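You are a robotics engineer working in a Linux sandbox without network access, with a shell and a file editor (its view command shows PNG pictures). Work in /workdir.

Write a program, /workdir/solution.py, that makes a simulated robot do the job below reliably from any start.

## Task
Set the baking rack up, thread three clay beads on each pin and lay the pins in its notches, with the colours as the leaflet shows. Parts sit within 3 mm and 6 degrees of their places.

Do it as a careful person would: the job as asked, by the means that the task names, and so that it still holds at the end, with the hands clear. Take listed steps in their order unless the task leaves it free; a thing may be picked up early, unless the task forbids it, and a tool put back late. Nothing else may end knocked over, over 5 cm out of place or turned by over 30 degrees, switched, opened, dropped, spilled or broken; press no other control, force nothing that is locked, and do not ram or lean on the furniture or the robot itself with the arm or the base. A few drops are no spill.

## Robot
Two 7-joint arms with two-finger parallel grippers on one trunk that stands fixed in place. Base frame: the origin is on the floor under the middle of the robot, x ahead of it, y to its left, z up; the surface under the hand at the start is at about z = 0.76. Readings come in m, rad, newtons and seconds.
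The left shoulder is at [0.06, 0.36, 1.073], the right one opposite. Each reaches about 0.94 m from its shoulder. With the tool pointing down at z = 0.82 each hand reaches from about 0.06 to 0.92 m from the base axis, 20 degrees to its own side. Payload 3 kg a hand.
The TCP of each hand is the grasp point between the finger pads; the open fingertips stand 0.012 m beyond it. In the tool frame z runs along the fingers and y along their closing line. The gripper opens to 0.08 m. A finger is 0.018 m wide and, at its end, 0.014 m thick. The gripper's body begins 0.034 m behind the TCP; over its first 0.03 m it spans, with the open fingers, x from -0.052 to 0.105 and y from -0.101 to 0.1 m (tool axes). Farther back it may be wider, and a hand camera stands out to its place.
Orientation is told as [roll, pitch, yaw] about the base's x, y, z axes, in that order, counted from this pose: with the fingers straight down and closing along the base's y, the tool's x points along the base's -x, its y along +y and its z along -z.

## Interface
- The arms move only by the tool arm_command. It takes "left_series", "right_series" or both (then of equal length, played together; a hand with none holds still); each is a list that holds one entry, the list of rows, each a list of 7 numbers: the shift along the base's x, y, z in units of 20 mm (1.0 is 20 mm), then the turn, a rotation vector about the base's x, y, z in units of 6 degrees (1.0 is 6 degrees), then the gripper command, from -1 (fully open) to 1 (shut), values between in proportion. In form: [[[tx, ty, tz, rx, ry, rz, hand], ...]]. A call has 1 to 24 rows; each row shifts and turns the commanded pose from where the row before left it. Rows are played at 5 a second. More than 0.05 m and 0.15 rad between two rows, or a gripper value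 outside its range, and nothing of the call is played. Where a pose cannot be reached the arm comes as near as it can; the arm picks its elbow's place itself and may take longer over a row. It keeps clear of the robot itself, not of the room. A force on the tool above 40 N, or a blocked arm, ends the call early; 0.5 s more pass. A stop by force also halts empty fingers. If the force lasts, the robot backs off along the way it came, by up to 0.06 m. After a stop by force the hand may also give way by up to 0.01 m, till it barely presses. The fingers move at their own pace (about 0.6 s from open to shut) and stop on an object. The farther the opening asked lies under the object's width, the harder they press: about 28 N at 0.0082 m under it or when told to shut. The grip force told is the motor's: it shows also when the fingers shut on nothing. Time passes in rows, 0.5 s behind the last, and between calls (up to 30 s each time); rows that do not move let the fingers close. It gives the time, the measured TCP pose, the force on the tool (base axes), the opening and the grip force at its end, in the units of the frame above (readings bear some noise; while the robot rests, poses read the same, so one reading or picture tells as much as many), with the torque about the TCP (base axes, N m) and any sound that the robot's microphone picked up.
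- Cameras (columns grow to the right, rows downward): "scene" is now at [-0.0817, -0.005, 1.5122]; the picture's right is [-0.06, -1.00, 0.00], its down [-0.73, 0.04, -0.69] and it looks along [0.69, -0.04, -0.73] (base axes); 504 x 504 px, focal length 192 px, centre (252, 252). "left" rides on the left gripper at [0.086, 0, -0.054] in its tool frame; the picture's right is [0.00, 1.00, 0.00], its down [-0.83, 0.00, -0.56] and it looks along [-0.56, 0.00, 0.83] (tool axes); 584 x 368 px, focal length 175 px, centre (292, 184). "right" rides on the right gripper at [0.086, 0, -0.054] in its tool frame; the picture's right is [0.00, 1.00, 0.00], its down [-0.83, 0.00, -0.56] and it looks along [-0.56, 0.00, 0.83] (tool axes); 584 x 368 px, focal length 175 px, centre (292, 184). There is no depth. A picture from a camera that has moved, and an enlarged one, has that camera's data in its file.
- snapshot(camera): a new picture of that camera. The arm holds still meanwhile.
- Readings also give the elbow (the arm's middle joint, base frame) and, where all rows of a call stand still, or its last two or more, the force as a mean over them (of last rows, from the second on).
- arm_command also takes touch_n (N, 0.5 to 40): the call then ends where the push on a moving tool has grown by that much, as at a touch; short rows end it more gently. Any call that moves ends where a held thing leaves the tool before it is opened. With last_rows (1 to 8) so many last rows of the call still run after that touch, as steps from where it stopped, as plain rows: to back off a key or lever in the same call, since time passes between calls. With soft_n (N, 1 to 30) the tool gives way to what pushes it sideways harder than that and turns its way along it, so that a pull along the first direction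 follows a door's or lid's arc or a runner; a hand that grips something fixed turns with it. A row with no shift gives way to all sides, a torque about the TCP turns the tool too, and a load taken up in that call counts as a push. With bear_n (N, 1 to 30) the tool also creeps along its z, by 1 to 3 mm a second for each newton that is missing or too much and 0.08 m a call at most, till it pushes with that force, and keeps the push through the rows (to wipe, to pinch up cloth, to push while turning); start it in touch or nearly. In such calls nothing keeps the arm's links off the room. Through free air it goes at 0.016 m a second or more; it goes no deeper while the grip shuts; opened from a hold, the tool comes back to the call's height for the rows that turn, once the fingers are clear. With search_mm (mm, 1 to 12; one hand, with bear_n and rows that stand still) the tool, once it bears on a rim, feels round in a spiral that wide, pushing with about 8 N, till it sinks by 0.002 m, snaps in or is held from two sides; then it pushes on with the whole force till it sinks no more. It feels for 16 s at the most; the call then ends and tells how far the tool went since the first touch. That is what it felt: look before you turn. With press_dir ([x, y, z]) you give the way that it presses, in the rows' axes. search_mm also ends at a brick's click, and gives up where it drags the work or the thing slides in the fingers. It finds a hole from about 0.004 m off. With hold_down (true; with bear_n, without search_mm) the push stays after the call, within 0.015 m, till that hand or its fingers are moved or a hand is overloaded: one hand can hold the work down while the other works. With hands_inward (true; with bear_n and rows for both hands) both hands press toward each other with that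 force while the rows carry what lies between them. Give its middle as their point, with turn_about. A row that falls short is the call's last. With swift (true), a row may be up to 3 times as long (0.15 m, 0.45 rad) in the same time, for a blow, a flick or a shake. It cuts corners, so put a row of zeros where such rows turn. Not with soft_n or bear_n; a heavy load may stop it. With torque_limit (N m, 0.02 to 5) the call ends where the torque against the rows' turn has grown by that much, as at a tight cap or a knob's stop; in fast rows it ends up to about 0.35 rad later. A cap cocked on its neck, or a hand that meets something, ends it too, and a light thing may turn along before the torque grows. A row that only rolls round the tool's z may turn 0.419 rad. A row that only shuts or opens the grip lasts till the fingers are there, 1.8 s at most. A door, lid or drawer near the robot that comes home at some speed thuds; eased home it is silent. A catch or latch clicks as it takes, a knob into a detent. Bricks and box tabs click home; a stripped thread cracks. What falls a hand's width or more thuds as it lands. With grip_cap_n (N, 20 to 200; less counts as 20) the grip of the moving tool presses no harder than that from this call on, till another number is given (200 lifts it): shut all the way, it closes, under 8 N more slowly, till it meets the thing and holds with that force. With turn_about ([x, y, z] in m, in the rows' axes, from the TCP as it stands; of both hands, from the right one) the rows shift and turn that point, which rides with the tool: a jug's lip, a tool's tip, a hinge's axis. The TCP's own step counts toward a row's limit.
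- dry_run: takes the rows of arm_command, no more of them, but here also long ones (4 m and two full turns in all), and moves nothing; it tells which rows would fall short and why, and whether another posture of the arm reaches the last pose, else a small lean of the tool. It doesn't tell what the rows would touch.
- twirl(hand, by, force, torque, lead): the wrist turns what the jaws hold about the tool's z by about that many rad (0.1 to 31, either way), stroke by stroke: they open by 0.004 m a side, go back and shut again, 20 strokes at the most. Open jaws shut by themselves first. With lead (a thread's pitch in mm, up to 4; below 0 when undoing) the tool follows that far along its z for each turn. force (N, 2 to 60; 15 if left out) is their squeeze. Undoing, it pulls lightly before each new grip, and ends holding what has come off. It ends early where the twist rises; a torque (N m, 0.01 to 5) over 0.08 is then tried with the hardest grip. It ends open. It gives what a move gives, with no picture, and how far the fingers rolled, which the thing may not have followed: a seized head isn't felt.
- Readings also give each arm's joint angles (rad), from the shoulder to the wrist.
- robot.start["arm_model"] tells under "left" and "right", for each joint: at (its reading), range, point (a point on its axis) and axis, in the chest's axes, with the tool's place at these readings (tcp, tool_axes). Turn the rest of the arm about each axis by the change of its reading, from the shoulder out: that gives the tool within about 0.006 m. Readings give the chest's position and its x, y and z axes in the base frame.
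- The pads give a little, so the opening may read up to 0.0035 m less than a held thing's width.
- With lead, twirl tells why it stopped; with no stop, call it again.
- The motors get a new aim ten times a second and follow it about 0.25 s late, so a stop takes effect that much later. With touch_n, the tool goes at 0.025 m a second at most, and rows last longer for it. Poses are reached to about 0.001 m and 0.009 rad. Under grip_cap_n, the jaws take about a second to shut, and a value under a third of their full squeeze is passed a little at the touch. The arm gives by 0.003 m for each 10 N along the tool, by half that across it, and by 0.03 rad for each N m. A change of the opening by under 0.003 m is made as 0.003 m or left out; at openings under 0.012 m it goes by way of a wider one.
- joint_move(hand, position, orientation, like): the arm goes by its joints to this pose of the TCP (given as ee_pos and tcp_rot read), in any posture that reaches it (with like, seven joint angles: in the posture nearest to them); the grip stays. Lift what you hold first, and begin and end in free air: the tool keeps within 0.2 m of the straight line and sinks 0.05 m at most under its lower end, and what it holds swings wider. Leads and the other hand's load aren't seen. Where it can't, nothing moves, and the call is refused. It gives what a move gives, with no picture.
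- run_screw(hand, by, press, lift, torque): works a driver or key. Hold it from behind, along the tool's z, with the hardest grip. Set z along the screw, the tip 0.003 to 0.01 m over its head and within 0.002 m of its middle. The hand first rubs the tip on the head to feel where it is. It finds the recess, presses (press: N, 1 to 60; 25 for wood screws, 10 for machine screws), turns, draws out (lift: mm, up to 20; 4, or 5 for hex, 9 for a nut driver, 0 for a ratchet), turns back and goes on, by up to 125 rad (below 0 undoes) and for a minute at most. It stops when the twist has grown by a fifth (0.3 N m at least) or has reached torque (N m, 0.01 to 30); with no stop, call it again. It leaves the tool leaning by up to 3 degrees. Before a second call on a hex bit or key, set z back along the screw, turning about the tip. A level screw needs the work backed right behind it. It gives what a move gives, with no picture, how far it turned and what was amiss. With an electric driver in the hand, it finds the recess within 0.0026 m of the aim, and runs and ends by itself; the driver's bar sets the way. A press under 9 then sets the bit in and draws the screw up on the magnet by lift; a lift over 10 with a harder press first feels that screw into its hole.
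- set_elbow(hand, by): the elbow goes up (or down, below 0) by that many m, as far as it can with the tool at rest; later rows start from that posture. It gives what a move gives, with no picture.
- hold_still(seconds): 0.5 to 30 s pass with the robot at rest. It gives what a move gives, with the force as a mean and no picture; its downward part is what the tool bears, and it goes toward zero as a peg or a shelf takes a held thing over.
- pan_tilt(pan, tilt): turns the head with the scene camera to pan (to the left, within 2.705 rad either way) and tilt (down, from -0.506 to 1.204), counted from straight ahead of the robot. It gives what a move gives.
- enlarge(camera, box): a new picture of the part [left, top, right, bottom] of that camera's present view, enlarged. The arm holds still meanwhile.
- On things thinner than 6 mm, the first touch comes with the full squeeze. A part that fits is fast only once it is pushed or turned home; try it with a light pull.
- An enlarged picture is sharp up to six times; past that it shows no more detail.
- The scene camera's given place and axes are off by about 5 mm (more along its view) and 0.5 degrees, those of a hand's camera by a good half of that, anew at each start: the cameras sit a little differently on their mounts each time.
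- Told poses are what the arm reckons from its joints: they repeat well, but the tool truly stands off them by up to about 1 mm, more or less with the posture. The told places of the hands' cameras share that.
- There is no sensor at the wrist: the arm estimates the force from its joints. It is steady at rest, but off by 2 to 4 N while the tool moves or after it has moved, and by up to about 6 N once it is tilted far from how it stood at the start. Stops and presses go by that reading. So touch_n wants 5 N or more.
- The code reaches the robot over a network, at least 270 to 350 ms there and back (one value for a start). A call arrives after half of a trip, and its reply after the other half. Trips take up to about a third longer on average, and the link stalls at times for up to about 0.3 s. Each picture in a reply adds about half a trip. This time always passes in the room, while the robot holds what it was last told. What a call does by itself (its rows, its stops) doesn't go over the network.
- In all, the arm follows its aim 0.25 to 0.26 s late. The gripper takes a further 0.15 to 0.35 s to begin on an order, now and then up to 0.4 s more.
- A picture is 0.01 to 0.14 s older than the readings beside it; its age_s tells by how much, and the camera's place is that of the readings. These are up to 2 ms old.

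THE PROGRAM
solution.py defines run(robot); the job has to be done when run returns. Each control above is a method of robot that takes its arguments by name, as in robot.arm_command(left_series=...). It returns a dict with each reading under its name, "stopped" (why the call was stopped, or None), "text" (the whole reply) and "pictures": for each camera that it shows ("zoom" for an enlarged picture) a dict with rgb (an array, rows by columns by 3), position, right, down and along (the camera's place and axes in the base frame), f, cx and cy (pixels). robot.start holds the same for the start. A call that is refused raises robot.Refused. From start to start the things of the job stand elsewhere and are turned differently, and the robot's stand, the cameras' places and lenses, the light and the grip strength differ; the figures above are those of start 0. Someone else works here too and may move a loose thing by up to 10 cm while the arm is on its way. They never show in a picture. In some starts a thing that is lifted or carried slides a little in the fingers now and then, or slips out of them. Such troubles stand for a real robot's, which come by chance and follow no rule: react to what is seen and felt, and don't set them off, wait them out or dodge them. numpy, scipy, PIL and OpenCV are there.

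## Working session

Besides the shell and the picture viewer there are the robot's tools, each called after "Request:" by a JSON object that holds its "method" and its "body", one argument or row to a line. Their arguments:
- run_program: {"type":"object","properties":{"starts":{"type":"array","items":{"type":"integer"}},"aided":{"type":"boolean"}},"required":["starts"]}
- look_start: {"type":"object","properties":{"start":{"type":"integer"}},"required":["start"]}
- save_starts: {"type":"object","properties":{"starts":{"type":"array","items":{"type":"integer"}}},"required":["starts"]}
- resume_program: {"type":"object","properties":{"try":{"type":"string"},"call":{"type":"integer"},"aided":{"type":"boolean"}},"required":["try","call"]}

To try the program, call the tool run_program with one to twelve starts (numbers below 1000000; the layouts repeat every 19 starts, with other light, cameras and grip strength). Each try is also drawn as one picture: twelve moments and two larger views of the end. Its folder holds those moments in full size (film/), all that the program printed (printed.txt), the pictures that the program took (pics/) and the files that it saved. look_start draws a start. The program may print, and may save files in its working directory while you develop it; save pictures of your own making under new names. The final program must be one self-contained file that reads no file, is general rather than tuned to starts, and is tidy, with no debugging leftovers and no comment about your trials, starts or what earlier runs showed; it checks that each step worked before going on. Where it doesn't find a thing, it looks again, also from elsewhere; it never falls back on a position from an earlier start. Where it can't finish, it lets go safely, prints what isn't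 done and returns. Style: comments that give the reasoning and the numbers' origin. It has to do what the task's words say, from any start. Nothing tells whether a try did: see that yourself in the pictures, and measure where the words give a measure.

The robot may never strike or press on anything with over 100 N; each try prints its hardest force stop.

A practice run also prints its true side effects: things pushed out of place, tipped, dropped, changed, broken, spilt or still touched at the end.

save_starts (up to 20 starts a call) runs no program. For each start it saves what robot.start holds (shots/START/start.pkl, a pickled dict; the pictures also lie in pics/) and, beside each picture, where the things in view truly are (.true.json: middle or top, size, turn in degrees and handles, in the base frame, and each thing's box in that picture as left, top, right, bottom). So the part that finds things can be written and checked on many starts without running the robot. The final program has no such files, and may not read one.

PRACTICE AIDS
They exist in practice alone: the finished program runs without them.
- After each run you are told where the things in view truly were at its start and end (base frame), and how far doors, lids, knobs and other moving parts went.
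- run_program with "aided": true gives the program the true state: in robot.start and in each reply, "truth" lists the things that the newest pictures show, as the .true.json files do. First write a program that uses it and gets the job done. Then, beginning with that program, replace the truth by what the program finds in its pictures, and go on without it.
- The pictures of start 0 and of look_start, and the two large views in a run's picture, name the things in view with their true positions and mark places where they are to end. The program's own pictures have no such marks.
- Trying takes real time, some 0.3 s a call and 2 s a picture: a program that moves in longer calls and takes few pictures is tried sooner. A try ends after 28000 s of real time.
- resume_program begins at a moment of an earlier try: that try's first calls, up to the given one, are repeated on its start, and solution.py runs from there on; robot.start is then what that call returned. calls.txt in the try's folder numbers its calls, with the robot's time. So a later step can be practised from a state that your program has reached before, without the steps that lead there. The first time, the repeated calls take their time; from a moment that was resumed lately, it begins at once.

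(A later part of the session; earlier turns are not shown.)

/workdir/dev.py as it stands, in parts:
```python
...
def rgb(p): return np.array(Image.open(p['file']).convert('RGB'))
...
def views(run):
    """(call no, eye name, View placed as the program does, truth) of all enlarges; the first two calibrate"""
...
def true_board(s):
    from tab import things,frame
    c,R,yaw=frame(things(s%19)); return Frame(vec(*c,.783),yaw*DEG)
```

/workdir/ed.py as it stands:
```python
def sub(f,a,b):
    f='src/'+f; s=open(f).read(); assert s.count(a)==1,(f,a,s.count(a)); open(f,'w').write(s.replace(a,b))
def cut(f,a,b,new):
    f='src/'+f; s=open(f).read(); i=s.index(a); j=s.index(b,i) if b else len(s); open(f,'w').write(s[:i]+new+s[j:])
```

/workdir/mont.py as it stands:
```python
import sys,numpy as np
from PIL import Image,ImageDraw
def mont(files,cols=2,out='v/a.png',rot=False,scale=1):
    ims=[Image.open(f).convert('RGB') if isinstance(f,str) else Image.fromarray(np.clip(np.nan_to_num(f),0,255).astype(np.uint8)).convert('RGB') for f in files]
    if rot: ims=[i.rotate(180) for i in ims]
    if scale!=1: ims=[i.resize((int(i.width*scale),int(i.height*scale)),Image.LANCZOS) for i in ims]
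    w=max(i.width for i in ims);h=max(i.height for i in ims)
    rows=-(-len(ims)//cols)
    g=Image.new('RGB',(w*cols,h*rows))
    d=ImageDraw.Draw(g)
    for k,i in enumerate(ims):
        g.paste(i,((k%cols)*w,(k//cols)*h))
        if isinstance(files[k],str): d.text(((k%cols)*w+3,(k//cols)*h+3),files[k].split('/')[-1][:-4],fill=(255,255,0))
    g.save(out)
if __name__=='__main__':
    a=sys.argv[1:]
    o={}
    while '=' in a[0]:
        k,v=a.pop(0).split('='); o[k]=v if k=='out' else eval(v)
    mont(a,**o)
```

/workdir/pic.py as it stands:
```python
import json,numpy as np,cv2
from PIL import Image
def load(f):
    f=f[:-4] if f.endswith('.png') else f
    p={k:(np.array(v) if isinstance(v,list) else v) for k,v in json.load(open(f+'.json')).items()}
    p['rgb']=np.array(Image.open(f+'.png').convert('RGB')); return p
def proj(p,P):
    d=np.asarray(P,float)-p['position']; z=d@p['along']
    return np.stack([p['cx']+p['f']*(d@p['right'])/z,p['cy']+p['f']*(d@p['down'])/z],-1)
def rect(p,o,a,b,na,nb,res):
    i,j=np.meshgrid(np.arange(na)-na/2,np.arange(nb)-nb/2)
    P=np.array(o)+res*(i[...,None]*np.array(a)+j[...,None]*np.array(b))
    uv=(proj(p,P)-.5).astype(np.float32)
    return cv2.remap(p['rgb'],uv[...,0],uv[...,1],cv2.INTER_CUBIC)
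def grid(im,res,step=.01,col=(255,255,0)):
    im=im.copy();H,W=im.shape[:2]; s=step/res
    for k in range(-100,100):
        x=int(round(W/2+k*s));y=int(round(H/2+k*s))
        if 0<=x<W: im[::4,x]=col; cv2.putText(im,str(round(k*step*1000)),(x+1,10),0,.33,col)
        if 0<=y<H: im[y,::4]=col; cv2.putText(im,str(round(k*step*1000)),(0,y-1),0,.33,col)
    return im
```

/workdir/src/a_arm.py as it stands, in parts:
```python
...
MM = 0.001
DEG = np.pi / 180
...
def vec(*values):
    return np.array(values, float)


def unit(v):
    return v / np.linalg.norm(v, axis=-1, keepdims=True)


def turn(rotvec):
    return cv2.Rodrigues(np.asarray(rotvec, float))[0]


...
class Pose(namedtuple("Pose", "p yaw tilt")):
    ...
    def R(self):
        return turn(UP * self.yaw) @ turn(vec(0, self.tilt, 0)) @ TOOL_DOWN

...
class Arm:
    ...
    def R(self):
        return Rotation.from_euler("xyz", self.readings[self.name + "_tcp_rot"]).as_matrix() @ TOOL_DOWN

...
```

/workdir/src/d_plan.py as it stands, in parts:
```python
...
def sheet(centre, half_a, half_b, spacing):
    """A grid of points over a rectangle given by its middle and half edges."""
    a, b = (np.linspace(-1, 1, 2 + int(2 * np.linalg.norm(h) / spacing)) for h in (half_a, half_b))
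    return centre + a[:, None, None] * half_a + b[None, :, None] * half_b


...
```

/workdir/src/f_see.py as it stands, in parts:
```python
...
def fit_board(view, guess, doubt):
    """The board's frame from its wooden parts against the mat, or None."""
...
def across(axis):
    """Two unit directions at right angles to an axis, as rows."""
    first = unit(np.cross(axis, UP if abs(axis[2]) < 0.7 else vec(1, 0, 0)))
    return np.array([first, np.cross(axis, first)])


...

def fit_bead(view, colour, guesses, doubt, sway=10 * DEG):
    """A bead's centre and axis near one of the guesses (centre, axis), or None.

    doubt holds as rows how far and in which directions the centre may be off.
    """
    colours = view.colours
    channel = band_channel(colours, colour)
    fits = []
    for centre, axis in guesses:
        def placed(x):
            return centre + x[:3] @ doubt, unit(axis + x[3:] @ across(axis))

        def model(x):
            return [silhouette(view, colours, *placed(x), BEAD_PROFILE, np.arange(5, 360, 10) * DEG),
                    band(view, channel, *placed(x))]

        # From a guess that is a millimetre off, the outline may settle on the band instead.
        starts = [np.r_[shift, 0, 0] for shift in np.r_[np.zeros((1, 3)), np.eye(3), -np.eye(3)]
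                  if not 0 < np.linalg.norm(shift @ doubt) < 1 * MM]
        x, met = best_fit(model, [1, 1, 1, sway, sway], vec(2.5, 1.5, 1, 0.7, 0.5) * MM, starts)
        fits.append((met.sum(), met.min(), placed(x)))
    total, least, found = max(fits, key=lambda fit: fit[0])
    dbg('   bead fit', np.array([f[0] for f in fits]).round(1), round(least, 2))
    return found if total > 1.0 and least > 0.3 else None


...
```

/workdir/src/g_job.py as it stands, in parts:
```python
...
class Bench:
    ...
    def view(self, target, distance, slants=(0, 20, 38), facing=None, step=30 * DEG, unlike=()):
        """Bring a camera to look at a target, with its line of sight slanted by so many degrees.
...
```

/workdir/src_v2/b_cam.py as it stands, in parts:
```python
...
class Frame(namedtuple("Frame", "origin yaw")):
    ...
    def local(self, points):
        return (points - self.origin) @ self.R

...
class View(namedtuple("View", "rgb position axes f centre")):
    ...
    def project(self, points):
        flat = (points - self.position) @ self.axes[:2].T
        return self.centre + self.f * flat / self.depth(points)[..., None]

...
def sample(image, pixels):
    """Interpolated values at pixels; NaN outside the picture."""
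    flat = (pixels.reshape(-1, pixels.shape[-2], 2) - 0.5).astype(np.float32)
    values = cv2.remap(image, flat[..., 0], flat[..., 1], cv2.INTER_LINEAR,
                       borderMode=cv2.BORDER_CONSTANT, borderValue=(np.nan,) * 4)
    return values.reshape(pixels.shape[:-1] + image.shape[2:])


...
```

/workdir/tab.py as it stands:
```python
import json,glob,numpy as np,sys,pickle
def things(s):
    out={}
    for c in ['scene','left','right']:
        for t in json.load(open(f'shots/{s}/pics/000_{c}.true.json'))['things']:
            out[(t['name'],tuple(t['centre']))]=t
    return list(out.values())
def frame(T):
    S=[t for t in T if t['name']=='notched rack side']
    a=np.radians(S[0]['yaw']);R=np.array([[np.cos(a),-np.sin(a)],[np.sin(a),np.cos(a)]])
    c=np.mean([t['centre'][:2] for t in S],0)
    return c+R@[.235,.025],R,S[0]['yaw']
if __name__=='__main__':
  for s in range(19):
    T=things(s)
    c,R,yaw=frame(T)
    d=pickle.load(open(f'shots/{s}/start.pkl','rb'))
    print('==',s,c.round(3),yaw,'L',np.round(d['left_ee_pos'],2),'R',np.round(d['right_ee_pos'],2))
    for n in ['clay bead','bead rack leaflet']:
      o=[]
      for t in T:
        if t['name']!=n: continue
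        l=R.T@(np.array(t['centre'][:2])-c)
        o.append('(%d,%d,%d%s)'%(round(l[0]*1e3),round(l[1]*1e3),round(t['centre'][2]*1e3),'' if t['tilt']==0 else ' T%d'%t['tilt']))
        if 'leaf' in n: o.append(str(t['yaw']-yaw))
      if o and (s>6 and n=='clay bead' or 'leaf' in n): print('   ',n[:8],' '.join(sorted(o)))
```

```bash
cd /workdir && for s in 0 3; do echo == $s; grep -v -E "bead fit|pin fit|side fit|base fit|^  File|^    " runs/023_start$s/dbg.txt | cut -c1-200 | head -90; done; cat dev.py t_log.py t_truth.py
```

```text
== 0
  untwist right [-0.5 -0.9 -0.6  2.5 -0.5  1.5  0.5]
   board fit [0.81 1.   0.99]
   board fit [0.81 0.99 0.99]
   leaflet [0.4 0.2 0.3 0.2 0.1 0.3 0.5 0.2 0.3]
  base [-0.2 -0.6  0.1] -0.1
  side 0 at [-0.5 -0.3 -0.2] [-0.1 -0.2  0. ]
side 0 left 0 [39. 32. 20.]
  base [ 0.1 -0.3  0.1] -0.1
  insert rim 10.0 [-0.   0.7 -0.3] [-2.4  3.5  5.5]
  base [ 0.1 -0.7  0.1] -0.1
  side 0 at [ 0.7  0.4 -0.7] [ 0.  -0.  -0.1]
  base [-0.2 -0.3 -0.1] -0.2
  side 1 at [-0.4 -0.2 -0.1] [ 0.1  0.2 -0.1]
side 1 left 0 [-38.   8.  20.]
  base [ 0.3 -0.9  0.3] -0.3
  insert rim 9.6 [ 0.3  0.2 -0.5] [ 1.8 -1.2 -0.4]
  base [ 0.3 -0.7  0.4] -0.1
  side 1 at [ 0.5 -0.3 -1.3] [-0.1 -0.1 -0.1]
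bead 1 of the far pin left tilt 0 open 0.04
  untwist left [-2.9  1.6  2.4  2.4 -0.9  2.1  1. ]
  in hand [-0.5 -0.1  0.6] [0.1 0.2 0. ]
  thread tilt 0 touched False [0.1 0.2 0.1] [-0.2  1.6  0.3]
bead 2 of the far pin right tilt 35 open 0.04
  untwist left [-1.7 -0.8  0.3  2.5  0.2  1.4 -0.2]
  in hand [-0.2 -0.1 -0.2] [-0.1 -0.1  0.1]
  thread tilt -55 touched False [ 0.3 -0.9  0.1] [-0.8  3.6 -0.4]
  untwist right [-0.8 -0.8 -0.4  2.5 -0.3  1.4  0.3]
  untwist right [-1.3 -0.7 -0.   2.5 -0.   1.4  0. ]
bead 3 of the far pin left tilt 0 open 0.04
  untwist right [-1.3 -0.7 -0.   2.5 -0.   1.4  0. ]
  in hand [-0.8  0.  -0.2] [0.3 0.2 0. ]
  thread tilt 0 touched False [ 0.6 -0.   0.2] [-0.9  0.4 -0.2]
  untwist left [-1.4 -0.7  0.1  2.5  0.1  1.4 -0.1]
  untwist left [-1.2 -0.7 -0.1  2.5 -0.   1.4  0. ]
bead 1 of the middle pin left tilt 0 open 0.04
  in hand [-1.1 -0.1  0.7] [0.4 0.3 0. ]
  thread tilt 0 touched False [ 0.2 -0.2  0.5] [-1.8 -0.1 -0.1]
bead 2 of the middle pin left tilt 35 open 0.04
  in hand [-5.5 -0.2  2.9] [ 2.4  0.2 -3.1]
  thread tilt -51 touched True [ 0.7 -0.4 19.3] [-0.8 -0.6  0.5]
TROUBLE bead 2 of the middle pin does not go onto its pin 525.1 [-0.151 -0.031  0.126]
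  in hand [ 4.8  0.2 -2.3] [-2.7  0.5  3.6]
  thread tilt -55 touched False [0.1 0.1 0.2] [-0.4 -0.2 -0.4]
  untwist left [-2.9  1.6  2.4  2.4 -0.9  2.1  1. ]
  untwist left [-1.3 -0.7 -0.   2.5 -0.   1.3  0. ]
bead 3 of the middle pin left tilt 0 open 0.04
TROUBLE bead 3 of the middle pin is no longer as it was 592.1 [ 0.208 -0.105  0.045]
  untwist left [-2.9  1.6  2.4  2.4 -0.9  2.1  1. ]
bead 3 of the middle pin left tilt 0 open 0.04
  in hand [-0.7  0.   0.2] [-0. -1.  0.]
  thread tilt 0 touched False [-0.2 -0.   0.5] [-0.2  0.4 -0.1]
shift bead 1 of the near pin left 0 0.04
  untwist left [-1.9 -0.9  0.5  2.5  0.4  1.4 -0.4]
bead 1 of the near pin left tilt 35 open 0.04
  in hand [-0.1 -0.1  0. ] [-0.   0.1  0. ]
  thread tilt -55 touched False [-0.   0.1  0.1] [0.2 0.4 0.6]
  untwist left [-2.9  1.6  2.4  2.4 -0.9  2.   1. ]
bead 2 of the near pin left tilt 0 open 0.04
  in hand [-0.4 -0.   0.6] [-0.4 -0.4  0. ]
  thread tilt -1 touched False [-0.3 -0.5  0.5] [-0.6 -0.6 -1.4]
bead 3 of the near pin left tilt 0 open 0.04
  in hand [ 0.1 -0.  -0.1] [ 0.  0. -0.]
  thread tilt 0 touched False [-0.8  0.3 -0. ] [-0.8 -0.5 -0.6]
  base [-0.  -0.4  0.4] -0.1
pin 0 left -45
  base [ 0.2 -0.3  0.6] -0.1
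   skewer fit [9.9 3.5 3.  4.3 4.1 3.8 3.6 3.1 3.6 3.2 2.1 2.7] [-0.1  0.3  1.5 -3.4 30.1  0.  -0.  -0.1  0.2] [1.  1.  1.  0.9 0.9 1.  0.7 0.7 1.  0.6 1. ]
  pin in hand [-1.  -0.3  1.1] [-1.2  0.2  1.2]
  lay touched False [0.3 0.9 0.6] [-1.3  1.4 -1.3]
  base [ 0.1 -0.3 -0.1] -0.1
   skewer fit [9.2 9.1 5.  8.4 4.3 4.2 3.  7.4 7.6] [ 0.5 -1.3  1.  -1.2  2.3  0.8 -0.2  0.   0.3] [1.  1.  1.  0.9 0.8 0.9 0.7 0.8 0.8 1.  0.4]
  laid 0 [ 0.5  1.3 -1. ] [ 0.1 -0.1] [-0.9 -1.7 -2.4]
  slide 0 1.9 left [-0.7 -0.7  0.5]
  slid False [ 1.5 -0.3  0.1] [-0.9  0.4  0.7]
  base [-0.5 -0.4 -0.3] -0.2
   skewer fit [9.6 9.5 9.6 8.4 2.6 2.8 2.5 8.1 7.9] [ 0.7 -1.5  1.   4.8  2.1  2.1 -0.1  0.2  0.5] [1.  1.  1.  0.9 0.9 0.9 0.9 0.8 0.9 1.  0.2]
  laid 0 [ 0.7  1.5 -1. ] [-0.3 -0.1] [ 0.7  0.  -0.7]
  base [-0.2 -0.6  0.4] -0.1
pin 1 left -45
  base [ 0.3 -0.7  0.3] -0.1
   skewer fit [9.  3.  2.9 6.  4.5 4.2 3.5 2.9 3.6 4.1 2.5 2.2] [ 1.1  0.3  2.   1.9 32.2  0.  -0.   0.   0.1] [1.  0.6 0.9 0.9 0.9 1.  0.5 0.7 1.  0.6 1. ]
  pin in hand [-2.1 -0.3  0.6] [-1.3 -0.1  1.3]
  lay touched False [-0.  -0.4  0.4] [-2.7  0.7  0.5]
  base [ 0.  -0.6 -0.3] -0.1
   skewer fit [8.4 8.4 3.6 7.4 2.7 3.3 2.  7.1 6.9] [ 0.5 -0.8  0.8  4.1  5.3  0.7 -0.3  0.2  0.3] [1.  0.5 1.  1.  0.8 0.6 0.7 0.9 0.9 1.  0.1]
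  laid 1 [ 0.5  0.8 -0.8] [-0.2 -0.3] [-1.  -1.6 -2.5]
  slide 0 2.0 left [ 0.7 -0.9  0.6]
  slid False [ 2.  -0.4 -0.1] [-0.4 -0.7 -0.7]
  base [ 0.  -0.3 -0.2] -0.2
   skewer fit [8.9 8.6 8.6 7.5 3.5 3.9 3.1 6.6 6.7] [ 1.4 -0.5  0.9 -5.2 17.8  1.2 -0.2  0.2  0.3] [1.  0.5 1.  0.8 0.9 0.6 0.8 0.8 0.9 1.  0.5]
== 3
  untwist right [-0.5 -0.9 -0.6  2.5 -0.5  1.5  0.5]
   board fit [0.81 1.   1.  ]
   board fit [0.8  0.97 1.01]
   leaflet [0.3 0.1 0.2 0.4 0.1 0.2 0.3 0.3 0.4]
  base [ 0.4 -0.2 -0.5] -0.0
  side 0 at [-0.6 -0.3 -0.9] [-0.  -0.1  0.2]
side 0 left 0 [ 39. -32.  20.]
  base [ 0.  -0.7 -0.9] -0.0
  insert rim 10.0 [ 0.1 -0.6  1.8] [1.2 1.8 0.3]
  base [-0.3 -0.4 -0.3] -0.1
  side 0 at [ 0.9 -0.  -0.3] [-0.1  0.6 -0. ]
  base [-0.2 -0.4 -0.6] 0.1
  side 1 at [-0.4 -0.1 -0.8] [ 0.2  0.3 -0.2]
side 1 left 0 [-38. -52.  20.]
  base [ 0.4  0.1 -0.2] -0.1
  insert rim 9.4 [-0.3  0.3  6.6] [-0.1  2.4 -3.4]
TROUBLE the side does not go into its slot 167.7 [-0.039 -0.051  0.026]
  base [ 0.1 -0.2 -0.3] -0.0
  insert rim 9.5 [0.2 0.1 0.1] [-1.8  3.2  5.1]
  base [ 0.1  0.1 -0.5] 0.0
  side 1 at [-0.6  4.7  4.9] [5.2 0.1 0.2]
side 1 right 0 [-38.   7.  20.]
  untwist left [ 1.1  0.9 -2.6  2.5  0.4  1.5 -0.4]
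  base [-0.6  0.1 -0.1] -0.2
  insert rim 24.3 [-0.1 -0.  14.6] [ 1.4 -0.2  2.9]
  untwist right [-1.3 -0.7 -0.   2.5 -0.   1.4  0. ]
  base [-0.4 -0.5 -0.1] -0.2
  side 1 at [-0.6  0.2 -0.8] [-0.1 -0.2 -0.3]
  untwist right [-2.9  1.6  2.4  2.4 -0.9  2.1  1. ]
bead 1 of the far pin left tilt 15 open 0.04
  in hand [-0.1 -0.1  0.4] [-0.9  0.5 -0.2]
  thread tilt 14 touched False [-0.1  0.3  0.8] [ 0.8  0.9 -0.5]
  untwist left [-2.9  1.6  2.4  2.4 -0.9  2.   1. ]
  untwist left [-1.3 -0.7  0.   2.5  0.   1.4 -0. ]
bead 2 of the far pin left tilt -15 open 0.04
  untwist left [-1.3 -0.7  0.   2.5  0.   1.3 -0. ]
  in hand [-0.8 -0.   0.5] [-0.  0.  0.]
  thread tilt -15 touched False [-0.3 -0.1  0.5] [-0.1  2.1  0.2]
  untwist left [-1.8 -0.8  0.4  2.5  0.3  1.4 -0.3]
  untwist left [-1.3 -0.7  0.   2.5 -0.   1.4  0. ]
bead 3 of the far pin right tilt 35 open 0.04
  untwist left [-1.3 -0.7 -0.   2.5 -0.   1.4  0. ]
  in hand [-0.3 -0.   0.2] [-0.1  0.1  0.1]
  thread tilt -55 touched False [0.3 0.4 0.3] [0.4 0.8 1.1]
  untwist right [-0.4 -1.  -0.7  2.5 -0.5  1.6  0.6]
  untwist right [-1.5 -0.7  0.1  2.5  0.1  1.4 -0.1]
bead 1 of the middle pin left tilt 0 open 0.04
  untwist right [-1.3 -0.7  0.   2.5  0.   1.3 -0. ]
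  in hand [-0.8 -0.   0.8] [0.1 0.1 0. ]
  thread tilt 0 touched False [-0.5  0.5  0.3] [ 0.4  1.1 -0.9]
bead 2 of the middle pin left tilt 35 open 0.04
  in hand [-0.8 -0.1  0.4] [ 0.5 -0.7 -0.7]
  thread tilt -56 touched False [0.7 0.6 0.2] [ 2.   2.4 -2.2]
  untwist left [-2.9  1.6  2.4  2.4 -0.9  2.1  1. ]
bead 3 of the middle pin left tilt 0 open 0.04
  in hand [-0.9 -0.1  0.3] [0.1 0.1 0. ]
  thread tilt 0 touched False [-0.   0.7 -0.5] [ 0.6 -0.1 -0.4]
bead 1 of the near pin left tilt 0 open 0.03
  in hand [-0.8 -0.1  0.5] [0.1 0.1 0. ]
  thread tilt 0 touched False [ 0.1 -0.2  0.7] [2.2 1.7 0. ]
bead 2 of the near pin left tilt 35 open 0.03
  in hand [-0.4 -0.   0. ] [-0.2 -0.   0.3]
  thread tilt -55 touched False [0.3 0.  0.3] [-0.1  3.1 -2.5]
  untwist left [-1.6 -0.8  0.2  2.5  0.2  1.4 -0.2]
  untwist left [-2.9  1.5  2.4  2.4 -0.9  2.1  1. ]
bead 3 of the near pin left tilt 0 open 0.04
  untwist left [-1.2 -0.7 -0.1  2.5 -0.   1.4  0. ]
  in hand [-0.3 -0.   2.2] [-0.5  0.4  0. ]
  thread tilt -1 touched False [ 0.2 -0.2  0.4] [1.4 1.1 0.8]
  untwist left [-1.6 -0.7  0.2  2.5  0.1  1.4 -0.1]
  base [-0.3  0.5  0.1] 0.0
pin 0 left -45
  dry left hand would fall short: row 4, 5, 6, 7, 8, 9, 10 (row 4: joint 6, 7 at its end (1 is at the shoulder); sho
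  base [-0.6 -0.3 -0.5] -0.1
   skewer fit [9.8 3.4 2.8 3.5 4.1 3.9 3.2 3.2 4.  3.5 2.6 2. ] [ -0.1   1.1   1.3 -11.2  35.    0.   -0.   -0.1   0.1] [1.  1.  1.  0.9 1.  1.  0.9 0.6 1.  0.5 1. ]
  pin in hand [-0.8 -1.1  1. ] [-1.4  0.6  1.4]
  lay touched False [0.5 0.1 0.5] [-0.1  2.6  2.5]
  base [-0.1 -0.  -0.6] -0.2
   skewer fit [8.5 8.6 4.6 7.6 3.5 4.2 2.5 6.9 6.9] [ 0.  -0.6  1.  -2.9  2.2 -2.5 -0.4 -0.2  0. ] [1.  1.  1.  0.9 0.9 0.8 0.5 0.6 0.8 0.9 0.2]
  laid 0 [ 0.   0.6 -1. ] [ 0.2 -0.1] [-1.4 -2.2 -3. ]
  untwist left [-2.9  1.6  2.4  2.4 -0.9  2.1  1. ]
  slide 0 2.2 right [-1.4 -0.3  0.8]
  slid False [ 1.6 -0.6 -0.1] [ 2.   2.1 -1. ]
  base [-0.5  0.1 -0.4] -0.4
   skewer fit [9.4 9.6 4.3 8.1 2.6 3.5 2.7 7.7 7.6] [ 0.5 -0.6  1.   1.1  1.7 -1.4 -0.3 -0.1  0.1] [1.  1.  1.  1.  1.  0.9 0.8 0.6 0.9 1.  0.4]
  laid 0 [ 0.5  0.6 -1. ] [-0.1 -0.1] [ 0.3 -0.5 -1.3]
  base [-0.9 -0.2 -0. ] -0.3
  untwist right [-1.  -0.8 -0.2  2.5 -0.1  1.4  0.1]
  untwist left [-1.2 -0.7 -0.1  2.5 -0.   1.4  0. ]
pin 1 left -55
import json,glob,pickle,time,sys,os
from PIL import Image
for f in sorted(glob.glob('/workdir/src/[0a-y]_*.py')): exec(compile(open(f).read(),f,'exec'))
from mont import mont
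from pic import load
np.set_printoptions(suppress=True,linewidth=170)
def V(f): return View.of(load(f))
def draw(view,edges,met=None,k=1):
    im=cv2.resize(np.clip(view.rgb,0,255).astype(np.uint8),None,fx=k,fy=k,interpolation=cv2.INTER_CUBIC)
    for i,e in enumerate(edges):
        px=e.pixels if hasattr(e,'pixels') else e
        for j,p in enumerate(px):
            c=(0,255,0) if met is None or met[i][j] else (255,0,255)
            x,y=np.floor(p*k).astype(int)
            if 0<=x<im.shape[1] and 0<=y<im.shape[0]: im[y:y+1+(k>1),x:x+1+(k>1)]=c
    return im
def replay(run):
    """list of (call index, name, kw, reply with pictures loaded) for the calls with pictures"""
    f=glob.glob(run+'/**/log.pkl',recursive=True)[0]; log=pickle.load(open(f,'rb'))
    files=sorted(glob.glob(run+'/pics/*.json')); files=[x for x in files if not x.endswith('true.json') and '/000_' not in x]
    files.sort(key=lambda x:int(os.path.basename(x).split('_')[0]))
    k=0; out=[]; rd={}
    for i,(n,kw,r) in enumerate(log):
        rd.update(r); r=dict(rd); 
        if i==0:
            for c,p in r['pictures'].items(): p['file']=run+'/pics/000_'+c+'.png'
        else:
            for c,p in r['pictures'].items():
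                p['file']=files[k][:-5]+'.png'; k+=1
        out.append((i,n,kw,r))
    assert k==len(files),(k,len(files))
    return out
def rgb(p): return np.array(Image.open(p['file']).convert('RGB'))
def tool(r,h): return np.array(r[h+'_ee_pos']),Rotation.from_euler('xyz',r[h+'_tcp_rot']).as_matrix()@TOOL_DOWN
def views(run):
    """(call no, eye name, View placed as the program does, truth) of all enlarges; the first two calibrate"""
    L=replay(run); st=L[0][3]; out=[]
    class A: pass
    eyes={}
    for i,n,kw,r in L:
        if n!='enlarge' or kw['camera']=='scene': continue
        h=kw['camera']; pic=dict(r['pictures']['zoom']); pic['rgb']=rgb(pic)
        if h not in eyes or not eyes[h].ok:
            a=A(); a.name=h; a.robot=A(); a.robot.start={'pictures':{h:dict(st['pictures'][h],rgb=np.zeros((368,584,3)))}}
            eyes[h]=e=Eye(a); a.p,a.R=tool(r,h); a.width=r[h+'_gripper_width']
            a.robot.enlarge=lambda **k:{'pictures':{'zoom':pic}}; e.ok=e.calibrate()
        e=eyes[h]; e.arm.p,e.arm.R=tool(r,h)
        v=e.placed(View.of(pic)); out.append(namedtuple('Shot','i hand view truth p R width file told')(i,h,v,r.get('truth',[]),e.arm.p,e.arm.R,r[h+'_gripper_width'],pic['file'],pic['position']))
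    return out
def true_board(s):
    from tab import things,frame
    c,R,yaw=frame(things(s%19)); return Frame(vec(*c,.783),yaw*DEG)
import sys,pickle,numpy as np
np.set_printoptions(suppress=True,linewidth=200)
run,a,b=sys.argv[1],int(sys.argv[2]),int(sys.argv[3])
log=pickle.load(open(run+'/log.pkl','rb')); h='left'
for i,(n,kw,r) in enumerate(log):
    if 'right_series' in kw: h='right'
    if 'left_series' in kw: h='left'
    if not a<=i<=b: continue
    if n=='arm_command':
        rows=np.array(kw[h+'_series'][0])
        print(i,'t%.1f'%r['time_s'],h[0],len(rows),'d',(rows[:,:3].sum(0)*20).round(1),'g%.2f'%rows[-1,6],kw.get('touch_n',''),'p',np.round(r[h+'_ee_pos'],4),'w',r[h+'_gripper_width'],r[h+'_gripper_force'],'F',r[h+'_wrist_force'],(r['stopped'] or '')[:70],r.get('sound',''))
    else: print(i,n,kw.get('camera',''))
import sys,pickle,numpy as np
run,name,a,b=sys.argv[1],sys.argv[2],float(sys.argv[3]),float(sys.argv[4])
log=pickle.load(open(run+'/log.pkl','rb')); last=None
for i,(n,kw,r) in enumerate(log):
    if 'time_s' in r and a<r['time_s']<b:
        k=[(t['centre'],t['tilt']) for t in r.get('truth',[]) if name in t['name']]
        print(i,r['time_s'],n[:7],k if k!=last else '', (r.get('stopped') or '')[:60]); last=k
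```

```bash
cd /workdir && python3 t_log.py runs/023_start2 132 146; python3 - <<'E'
import pickle
log=pickle.load(open('runs/023_start2/log.pkl','rb'))
print(log[140][2]['text'][:900])
log=pickle.load(open('runs/023_start5/log.pkl','rb'))
import numpy as np
last=None
for i,(n,kw,r) in enumerate(log):
    if 'time_s' in r and 575<r['time_s']<620:
        k=[t['centre'] for t in r.get('truth',[]) if 'bead' in t['name'] and t['centre'][0]<0.33 and t['centre'][1]>0.3]
        print(i,r['time_s'],n,k,r['left_ee_pos'],r['left_gripper_width'],(r.get('stopped') or '')[:60])
E
```

```text
132 t227.3 l 11 d [-143.9 -249.6  -36.4] g0.15  p [0.4167 0.2664 0.8858] w 0.0337 0.1 F [0.8, 0.2, 2.1]  
133 enlarge left
134 dry_run 
135 t234.3 l 14 d [  6.1   1.6 -58.4] g0.25  p [0.4232 0.2669 0.8277] w 0.03 0.1 F [1.5, -0.6, 1.6]  
136 enlarge left
137 t236.6 l 2 d [-0.1  0.4  0. ] g0.25  p [0.4233 0.267  0.8278] w 0.03 0.1 F [1.1, -1.0, 1.1]  
138 t239.8 l 12 d [  0.    0.  -45.2] g0.25 8 p [0.4236 0.2675 0.7828] w 0.03 0.1 F [0.2, -0.5, 4.0]  
139 t241.1 l 2 d [-0.5 -0.2 -0.3] g0.25  p [0.4231 0.2675 0.7828] w 0.0296 0.1 F [0.8, 2.8, 5.0]  
140 t242.5 l 2 d [0. 0. 0.] g1.00  p [0.4231 0.2672 0.7828] w 0.0196 40.9 F [0.9, -0.4, 2.0] stopped in row 1 (left hand): the force on the tool passed its limit a 
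141 t244.8 l 7 d [ 0.  0. 25.] g1.00  p [0.4228 0.2673 0.8078] w 0.0196 41.4 F [1.4, 0.1, -1.1]  
142 dry_run 
143 t248.7 l 13 d [131.  223.3 148.2] g1.00  p [0.5538 0.4909 0.9561] w 0.0196 41.1 F [0.5, -0.7, 0.9]  
144 enlarge left
145 dry_run 
146 t252.4 l 10 d [-7.   0.9  0. ] g1.00  p [0.5469 0.4909 0.9559] w 0.0196 41.3 F [1.4, -0.4, 1.5]  
time_s: 242.5
left_ee_pos: [0.4231, 0.2672, 0.7828]
left_tcp_rot: [0.0, 0.26, -1.304]
left_wrist_force: [0.9, -0.4, 2.0]
left_mean force: [-0.39, 1.38, 5.99]
left_wrist_torque: [-0.03, -0.03, 0.09]
left_gripper_width: 0.0196
left_gripper_force: 40.9
left_joint angles: [0.082, 0.262, 0.159, 2.648, -0.656, 0.45, -0.442]
left_elbow: [0.2191, 0.334, 1.357]
right_ee_pos: [0.1456, -0.6791, 1.153]
right_tcp_rot: [-0.002, -0.004, -1.307]
right_wrist_force: [-1.1, -0.1, -0.1]
right_mean force: [-1.52, -0.3, -0.68]
right_wrist_torque: [-0.02, -0.06, -0.16]
right_gripper_width: 0.0799
right_gripper_force: 0.0
right_joint angles: [-1.264, -0.737, -0.033, 2.525, -0.024, 1.349, 0.023]
right_elbow: [0.0119, -0.217, 1.362]
left joints allow a turn about the tool's z of: [3.491, -3.84]
chest position: [-0.0, -0.0001, 1.0728]
chest axes: [[1.0, 0.0, 0.0], [0.0, 1.0, 0.0], [0.0, 0.0, 1.0]]
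head pan, tilt: 
308 577.4 arm_command [[0.284, 0.449, 0.779]] [0.4343, 0.5684, 0.964] 0.034 
311 581.7 arm_command [[0.284, 0.449, 0.779]] [0.2931, 0.4502, 0.8884] 0.034 
314 589.9 arm_command [[0.284, 0.449, 0.779]] [0.5252, 0.5423, 0.9387] 0.04 
315 594.0 arm_command [[0.284, 0.449, 0.779]] [0.2827, 0.4483, 0.8313] 0.04 
317 596.3 arm_command [[0.284, 0.449, 0.779]] [0.2841, 0.4492, 0.8314] 0.04 
318 597.6 arm_command [[0.284, 0.449, 0.779]] [0.2833, 0.4485, 0.8313] 0.04 
319 600.8 arm_command [[0.312, 0.389, 0.779]] [0.2836, 0.449, 0.7852] 0.04 
320 602.1 arm_command [[0.312, 0.389, 0.779]] [0.2835, 0.4488, 0.7852] 0.04 
321 603.8 arm_command [[0.312, 0.389, 0.779]] [0.2834, 0.4489, 0.7852] 0.0 
322 605.7 arm_command [[0.312, 0.389, 0.779]] [0.2834, 0.4489, 0.7852] 0.04 
323 607.5 arm_command [[0.312, 0.389, 0.779]] [0.2828, 0.4487, 0.8256] 0.04 
325 613.7 arm_command [[0.312, 0.389, 0.779]] [0.5235, 0.5461, 0.9386] 0.04 
326 617.7 arm_command [[0.312, 0.389, 0.779]] [0.2942, 0.4548, 0.891] 0.04 
```

View /workdir/runs/023_start2/film.png

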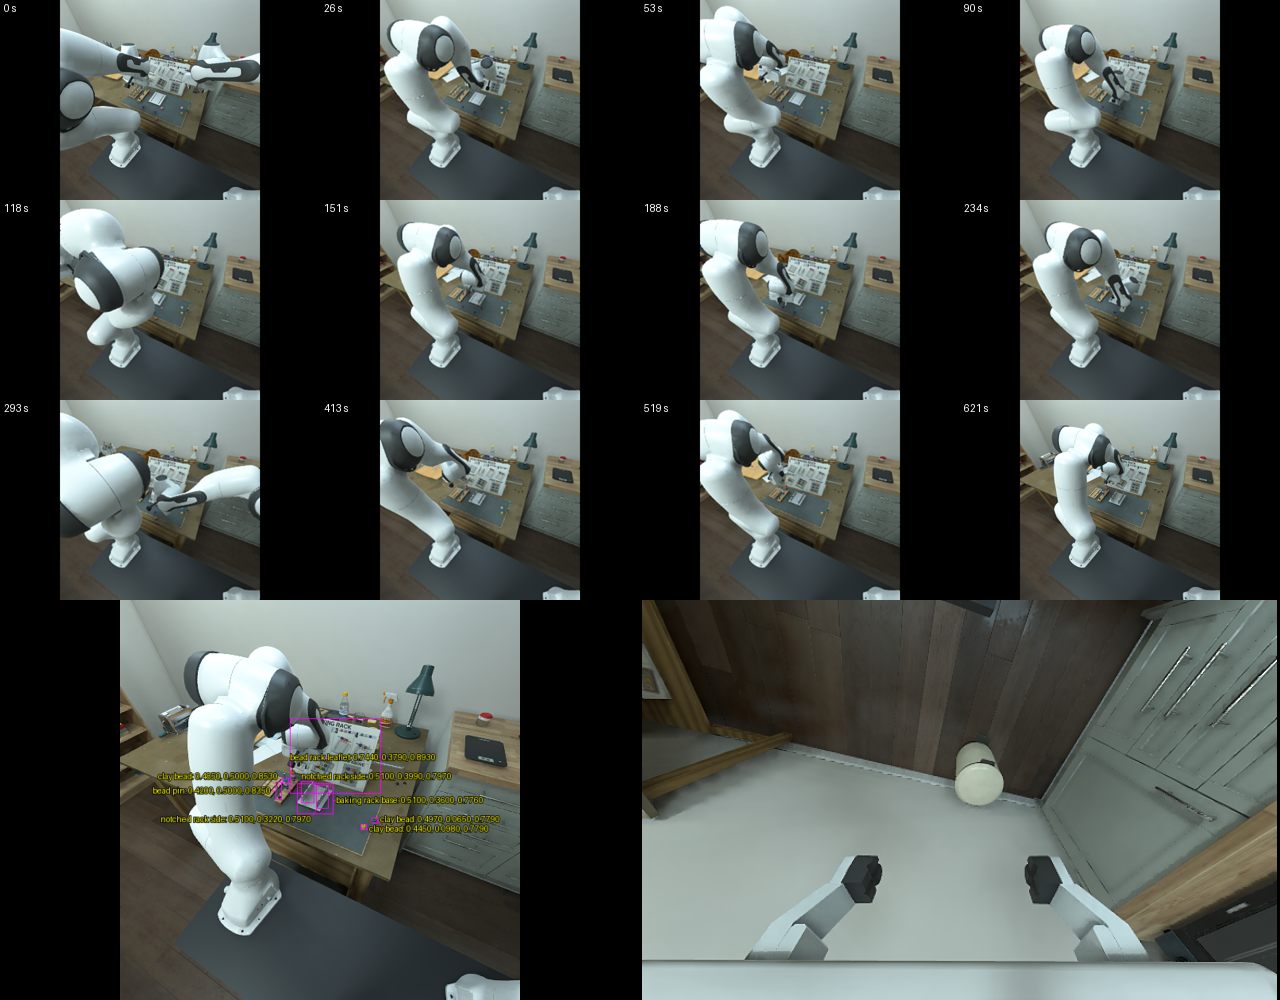

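```bash
cd /workdir && cat > t1.py <<'E'
import dev; from dev import *
dev._quiet=True
for s in (0,2,3,5,6,10,11):
    run=f'runs/023_start{s}'; S=views(run); tb=true_board(s)
    b=fit_board(S[3].view,tb,0.0)
    print(s,(tb.local(b.origin)/MM).round(1),round((b.yaw-tb.yaw)/DEG,2))
    if s==0:
        log=pickle.load(open(run+'/log.pkl','rb')); ims=[]
        for sh in S:
            t=[log[k][2]['time_s'] for k in range(sh.i,0,-1) if 'time_s' in log[k][2]][0]
            if 505<t<545 or 588<t<593:
                near=[(x['centre'],x['tilt']) for x in sh.truth if 'clay' in x['name'] and np.linalg.norm(x['centre']-sh.p)<.09]
                print(sh.i,t,sh.width,[((sh.R.T@(c-sh.p))/MM).round(1) for c,_ in near]); ims.append(sh.view.rgb.clip(0,255).astype(np.uint8))
        mont(ims,3)
E
python3 t1.py; cat mont.py sim.py
```

```text
0 [ 0.1  0.9 -0.6] -0.08
import sys,numpy as np
from PIL import Image,ImageDraw
def mont(files,cols=2,out='v/a.png',rot=False,scale=1):
    ims=[Image.open(f).convert('RGB') if isinstance(f,str) else Image.fromarray(np.clip(np.nan_to_num(f),0,255).astype(np.uint8)).convert('RGB') for f in files]
    if rot: ims=[i.rotate(180) for i in ims]
    if scale!=1: ims=[i.resize((int(i.width*scale),int(i.height*scale)),Image.LANCZOS) for i in ims]
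    w=max(i.width for i in ims);h=max(i.height for i in ims)
    rows=-(-len(ims)//cols)
    g=Image.new('RGB',(w*cols,h*rows))
    d=ImageDraw.Draw(g)
    for k,i in enumerate(ims):
        g.paste(i,((k%cols)*w,(k//cols)*h))
        if isinstance(files[k],str): d.text(((k%cols)*w+3,(k//cols)*h+3),files[k].split('/')[-1][:-4],fill=(255,255,0))
    g.save(out)
if __name__=='__main__':
    a=sys.argv[1:]
    o={}
    while '=' in a[0]:
        k,v=a.pop(0).split('='); o[k]=v if k=='out' else eval(v)
    mont(a,**o)
"""offline planning check for all layouts"""
from dev import *
import dev
from tab import things
dev._quiet=True
class Rb:
    def __init__(s,st): s.start=pickle.load(open(f'shots/{st}/start.pkl','rb'))
def setup(st):
    j=Job(Rb(st)); j.furnish(true_board(st)); j.active=j.arms[0]
    T=things(st)
    lf=[t for t in T if 'leaflet' in t['name']]
    bs=[t for t in T if t['name']=='clay bead']
    j.beads=[Bead(k//3,k%3,None) for k in range(len(bs))]
    for b,t in zip(j.beads,bs): j.enter_bead(b,vec(*t['centre'])); b.t=t
    return j
if __name__=='__main__':
  for st in map(int,sys.argv[1:]):
    j=setup(st); t0=time.time(); out=[]
    for side in range(2):
        arm,take,put=j.plan_side(side,j.sides[side]); out.append('%s t%d v%d'%(arm.name[0],round(put.tilt/DEG),round(j.base.local(put.p)[1]/MM)))
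        j.enter_side(side,Plate(j.base.at(SIDE_SEATS[side]),j.base.R))
    for p in range(3): j.enter_pin(p,j.pins[p]._replace(beads=STACKED))
    for b in j.beads:
        top=0
        for r,g in j.grasps(b,b.centre,UP):
            top=max(top,r or 0)
            if top>1.8: break
        if top<1.8: out.append('%s %.2f'%((j.board.local(b.centre)/MM).round(),top))
    print(st,len(j.beads),round(time.time()-t0,1),out)Traceback (most recent call last):
  File "/workdir/t1.py", line 10, in <module>
    t=[log[k][2]['time_s'] for k in range(sh.i,0,-1) if 'time_s' in log[k][2]][0]
      ~~~~~~~~~~~~~~~~~~~~~~~~~~~~~~~~~~~~~~~~~~~~~~~~~~~~~~~~~~~~~~~~~~~~~~~~^^^
IndexError: list index out of range
```

```bash
cd /workdir && sed -i 's/range(sh.i,0,-1)/range(sh.i,-1,-1)/' t1.py && python3 t1.py
```

```text
0 [ 0.1  0.9 -0.6] -0.08
262 507.5 0.0197 [array([-3.8,  0.5,  5.8])]
265 511.4 0.0197 [array([-3.4,  0.3,  5.7])]
266 511.4 0.0197 [array([-3.4,  0.3,  5.7])]
276 530.4 0.0197 [array([-3.4, -0.4,  4.9])]
279 534.7 0.0197 [array([-3.9, -0.6,  4.9])]
280 534.7 0.0197 [array([-3.9, -0.6,  4.9])]
300 588.3 0.0337 []
303 592.1 0.0398 [array([-37.5, -45. ,  47.8])]
2 [ 0.5  1.5 -2.4] -0.11
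3 [0.2 0.2 0.1] 0.08
5 [ 0.5 -1.5 -0.4] 0.16
6 [ 1.6  0.4 -0.3] -0.03
10 [ 2.1 -1.9 -0.1] -0.16
11 [ 0.4  0.4 -0.5] 0.1
```

View /workdir/v/a.png

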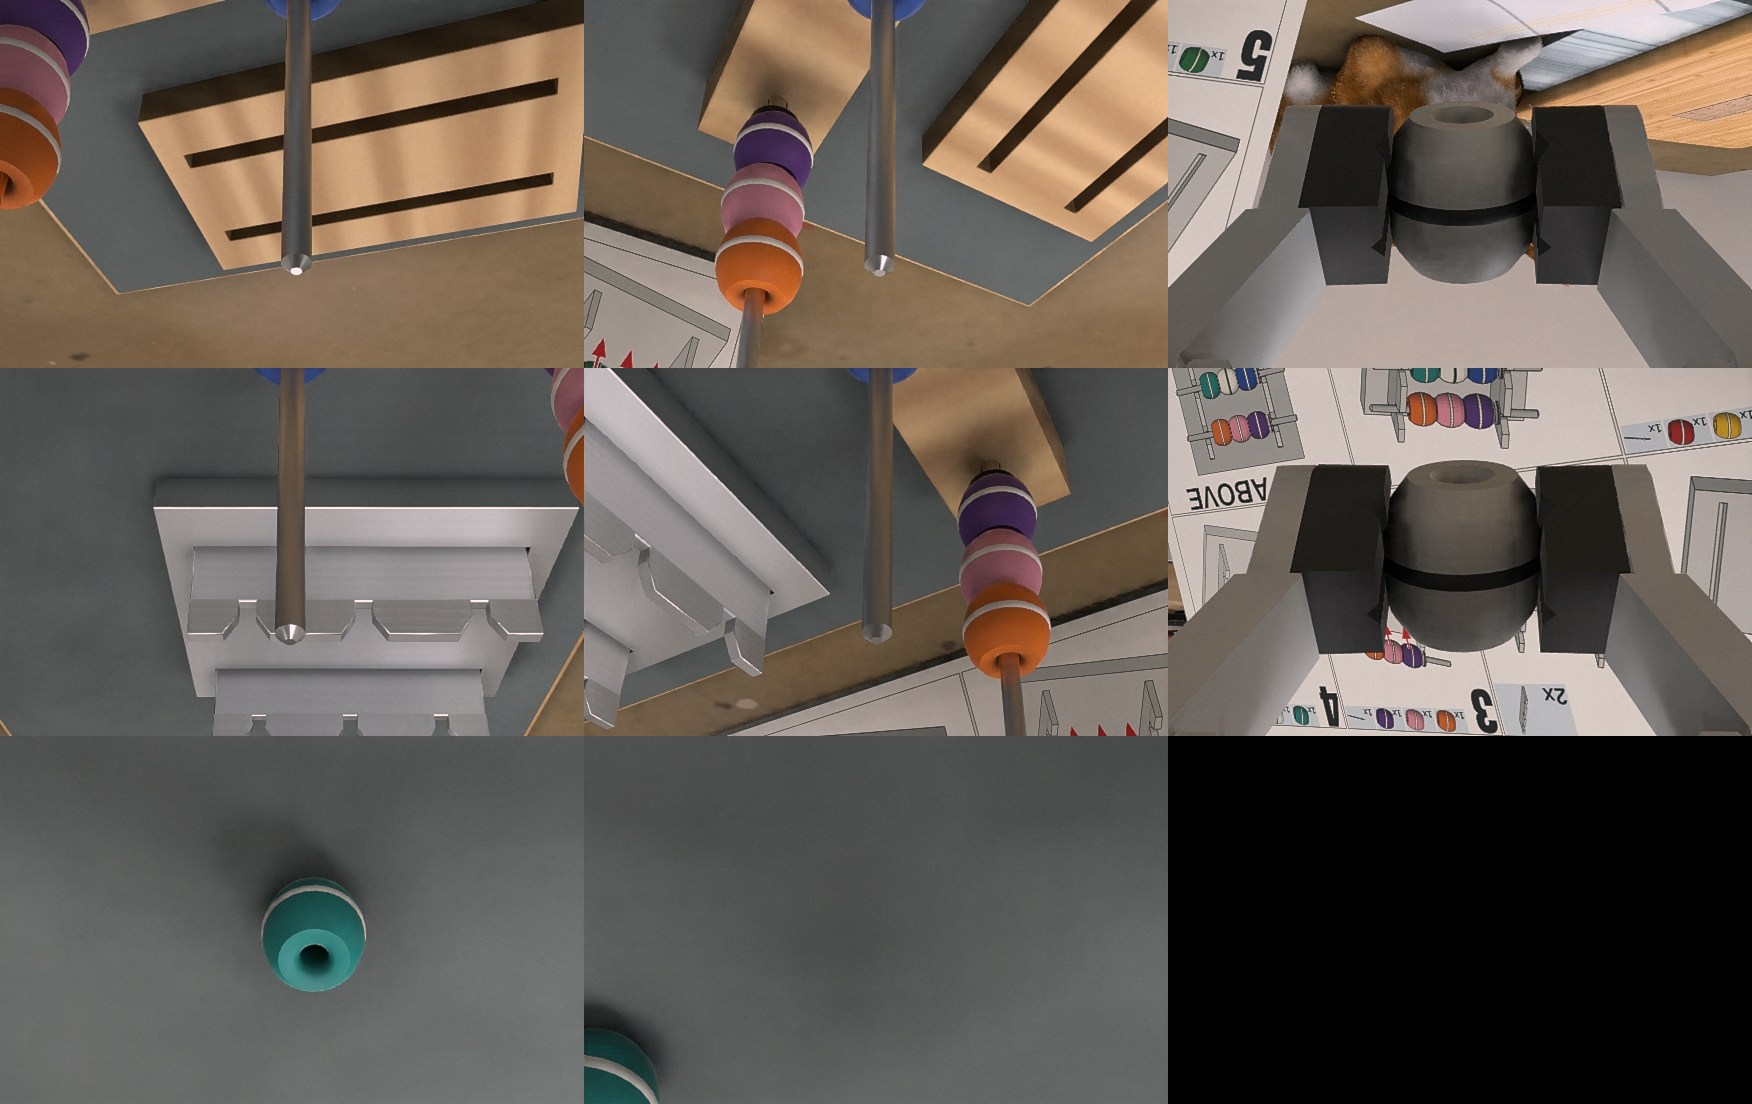

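```bash
cd /workdir && grep -B1 -E "  in hand" runs/023_start0/dbg.txt | cut -c1-220 | sed -n 10,22p; grep -h "  in hand" runs/02[13]_start*/dbg.txt | awk '{print}' | python3 -c "
import sys,re,numpy as np
A=np.array([[float(x) for x in re.findall(r'-?\d+\.\d*',l)] for l in sys.stdin]);print(len(A));print(A[(np.abs(A[:,:3]).max(1)>1.5)|(np.abs(A[:,3:]).max(1)>3)])"
```

```text
   bead fit [1.8 0.8 1.5 1.8 0.8 1.8 1.9 1.9 0.5 0.8 1.8 0.6 1.  0.6 0.6 0.8 1.8 0.7 1.  1.1 0.7 1.  0.5 1.4 0.7 1.  0.7] 0.89
  in hand [-1.1 -0.1  0.7] [0.4 0.3 0. ]
--
   bead fit [1.5 1.5 0.6 1.5 0.8 1.6 1.4 1.7 0.5 0.8 0.9 0.8 1.1 0.8 0.9 0.9 1.1 0.3 0.8 0.8 0.8 0.6 0.7 0.7 1.7 0.8 0.6] 0.69
  in hand [-5.5 -0.2  2.9] [ 2.4  0.2 -3.1]
--
   bead fit [1.8 1.4 0.6 1.8 0.7 1.8 1.6 1.7 0.6 0.9 1.  0.8 1.8 0.5 0.9 1.  1.1 0.6 0.8 0.6 0.7 0.9 0.9 0.7 1.1 0.5 0.7] 0.92
  in hand [ 4.8  0.2 -2.3] [-2.7  0.5  3.6]
--
   bead fit [1.9 0.6 1.9 1.9 0.6 1.9 1.9 1.9 0.5 1.9 1.9 0.6 1.9 0.7 0.6 0.7 1.5 0.6 1.1 1.2 0.7 1.1 0.5 1.4 0.7 1.2 0.5] 0.94
  in hand [-0.7  0.   0.2] [-0. -1.  0.]
--
   bead fit [1.8 1.8 0.4 1.8 0.6 1.8 1.8 1.8 0.5 0.8 0.7 0.7 1.  0.6 0.8 0.9 1.1 0.7 0.9 0.9 1.8 0.9 0.8 1.4 1.6 0.9 0.7] 0.83
85
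[[-5.5 -0.2  2.9  2.4  0.2 -3.1]
 [ 4.8  0.2 -2.3 -2.7  0.5  3.6]
 [-1.6 -0.   0.8  0.1 -0.1 -0. ]
 [ 1.7 -0.1 -0.9  1.6 -0.2  0. ]
 [-0.3 -0.   2.2 -0.5  0.4  0. ]
 [-2.5  0.1  2.  -1.2  0.9  1.8]]
```

```bash
cd /workdir && python3 - <<'E'
from ed import *
sub('f_see.py','''def fit_bead(view, colour, guesses, doubt, sway=10 * DEG):
    """A bead's centre and axis near one of the guesses (centre, axis), or None.

    doubt holds as rows how far and in which directions the centre may be off.
    """
    colours = view.colours
''','''def fit_bead(view, colour, guesses, doubt, sway=10 * DEG, held=False):
    """A bead's centre and axis near one of the guesses (centre, axis), or None.

    doubt holds as rows how far and in which directions the centre may be off.
    """
    # A held bead sinks into the pads, which hide its flanks.
    ends = np.linspace(-1, 1, 18) * (52 if held else 85) * DEG
    colours = view.colours
''')
sub('f_see.py','BEAD_PROFILE, np.arange(5, 360, 10) * DEG)','BEAD_PROFILE, np.r_[ends, ends + np.pi])')
E
cat > t1.py <<'E'
import dev; from dev import *
dev._quiet=True
out=[]
for s in (0,3,6,2):
    run=f'runs/023_start{s}'; S=views(run)
    for sh in S:
        if not .018<sh.width<.022: continue
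        if np.linalg.norm(sh.view.project(sh.p)-sh.view.size/2)>90: continue
        near=[sh.R.T@(x['centre']-sh.p) for x in sh.truth if 'clay' in x['name'] and np.linalg.norm(x['centre']-sh.p)<.015]
        if not near: continue
        c=near[0]*vec(1,0,1); v=sh.view
        col=np.median(sample(v.rgb,v.project(sheet(sh.p+sh.R@c,*(6.5*MM*across(unit(sh.p-v.position))),1.5*MM).reshape(-1,3))),0)
        f=fit_bead(v,col,[(sh.p+sh.R@c,sh.R@vec(np.sin(a),0,np.cos(a))) for a in np.arange(0,180,15)*DEG],np.diag([2,.6,2])*MM@sh.R.T)
        ax=f[1]; row=[]
        for held in (False,True):
            g=[(sh.p+sh.R@(c+vec(x,0,z)*MM),turn(sh.R@vec(0,sw*DEG,0))@ax) for sw in (0,30,-30) for x in (0,5,-5) for z in (0,5,-5)]
            r=fit_bead(v,col,g,np.diag([2,.6,2])*MM@sh.R.T,held=held)
            row+=list((sh.R.T@(r[0]-sh.p)-c)[[0,2]]/MM) if r else [99,99]
        out.append(row)
        if np.abs(row).max()>2: print(s,sh.i,np.round(row,1))
out=np.array(out); print(len(out),out.mean(0).round(2),out.std(0).round(2))
E
time python3 t1.py
```

```text
0 266 [-5.5  2.9 -0.2  0.3]
2 187 [-1.3  1.   2.9 -2. ]
2 226 [-2.2  1.1  2.1 -2.3]
34 [-0.53  0.58 -0.12  0.32] [1.05 0.72 0.83 0.85]
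real	2m22.598s
user	2m22.461s
sys	0m0.268s
```

```bash
cd /workdir && sed -i 's/(52 if held else 85)/(64 if held else 85)/' src/f_see.py && sed -i 's/for held in (False,True):/for held,n in ((True,27),(True,1)):/; s/r=fit_bead(v,col,g,/r=fit_bead(v,col,g[:n],/' t1.py && python3 t1.py
```

```text
2 226 [-2.3  1.2 -1.4  0.4]
34 [-0.37  0.51 -0.36  0.49] [0.63 0.59 0.55 0.58]
```

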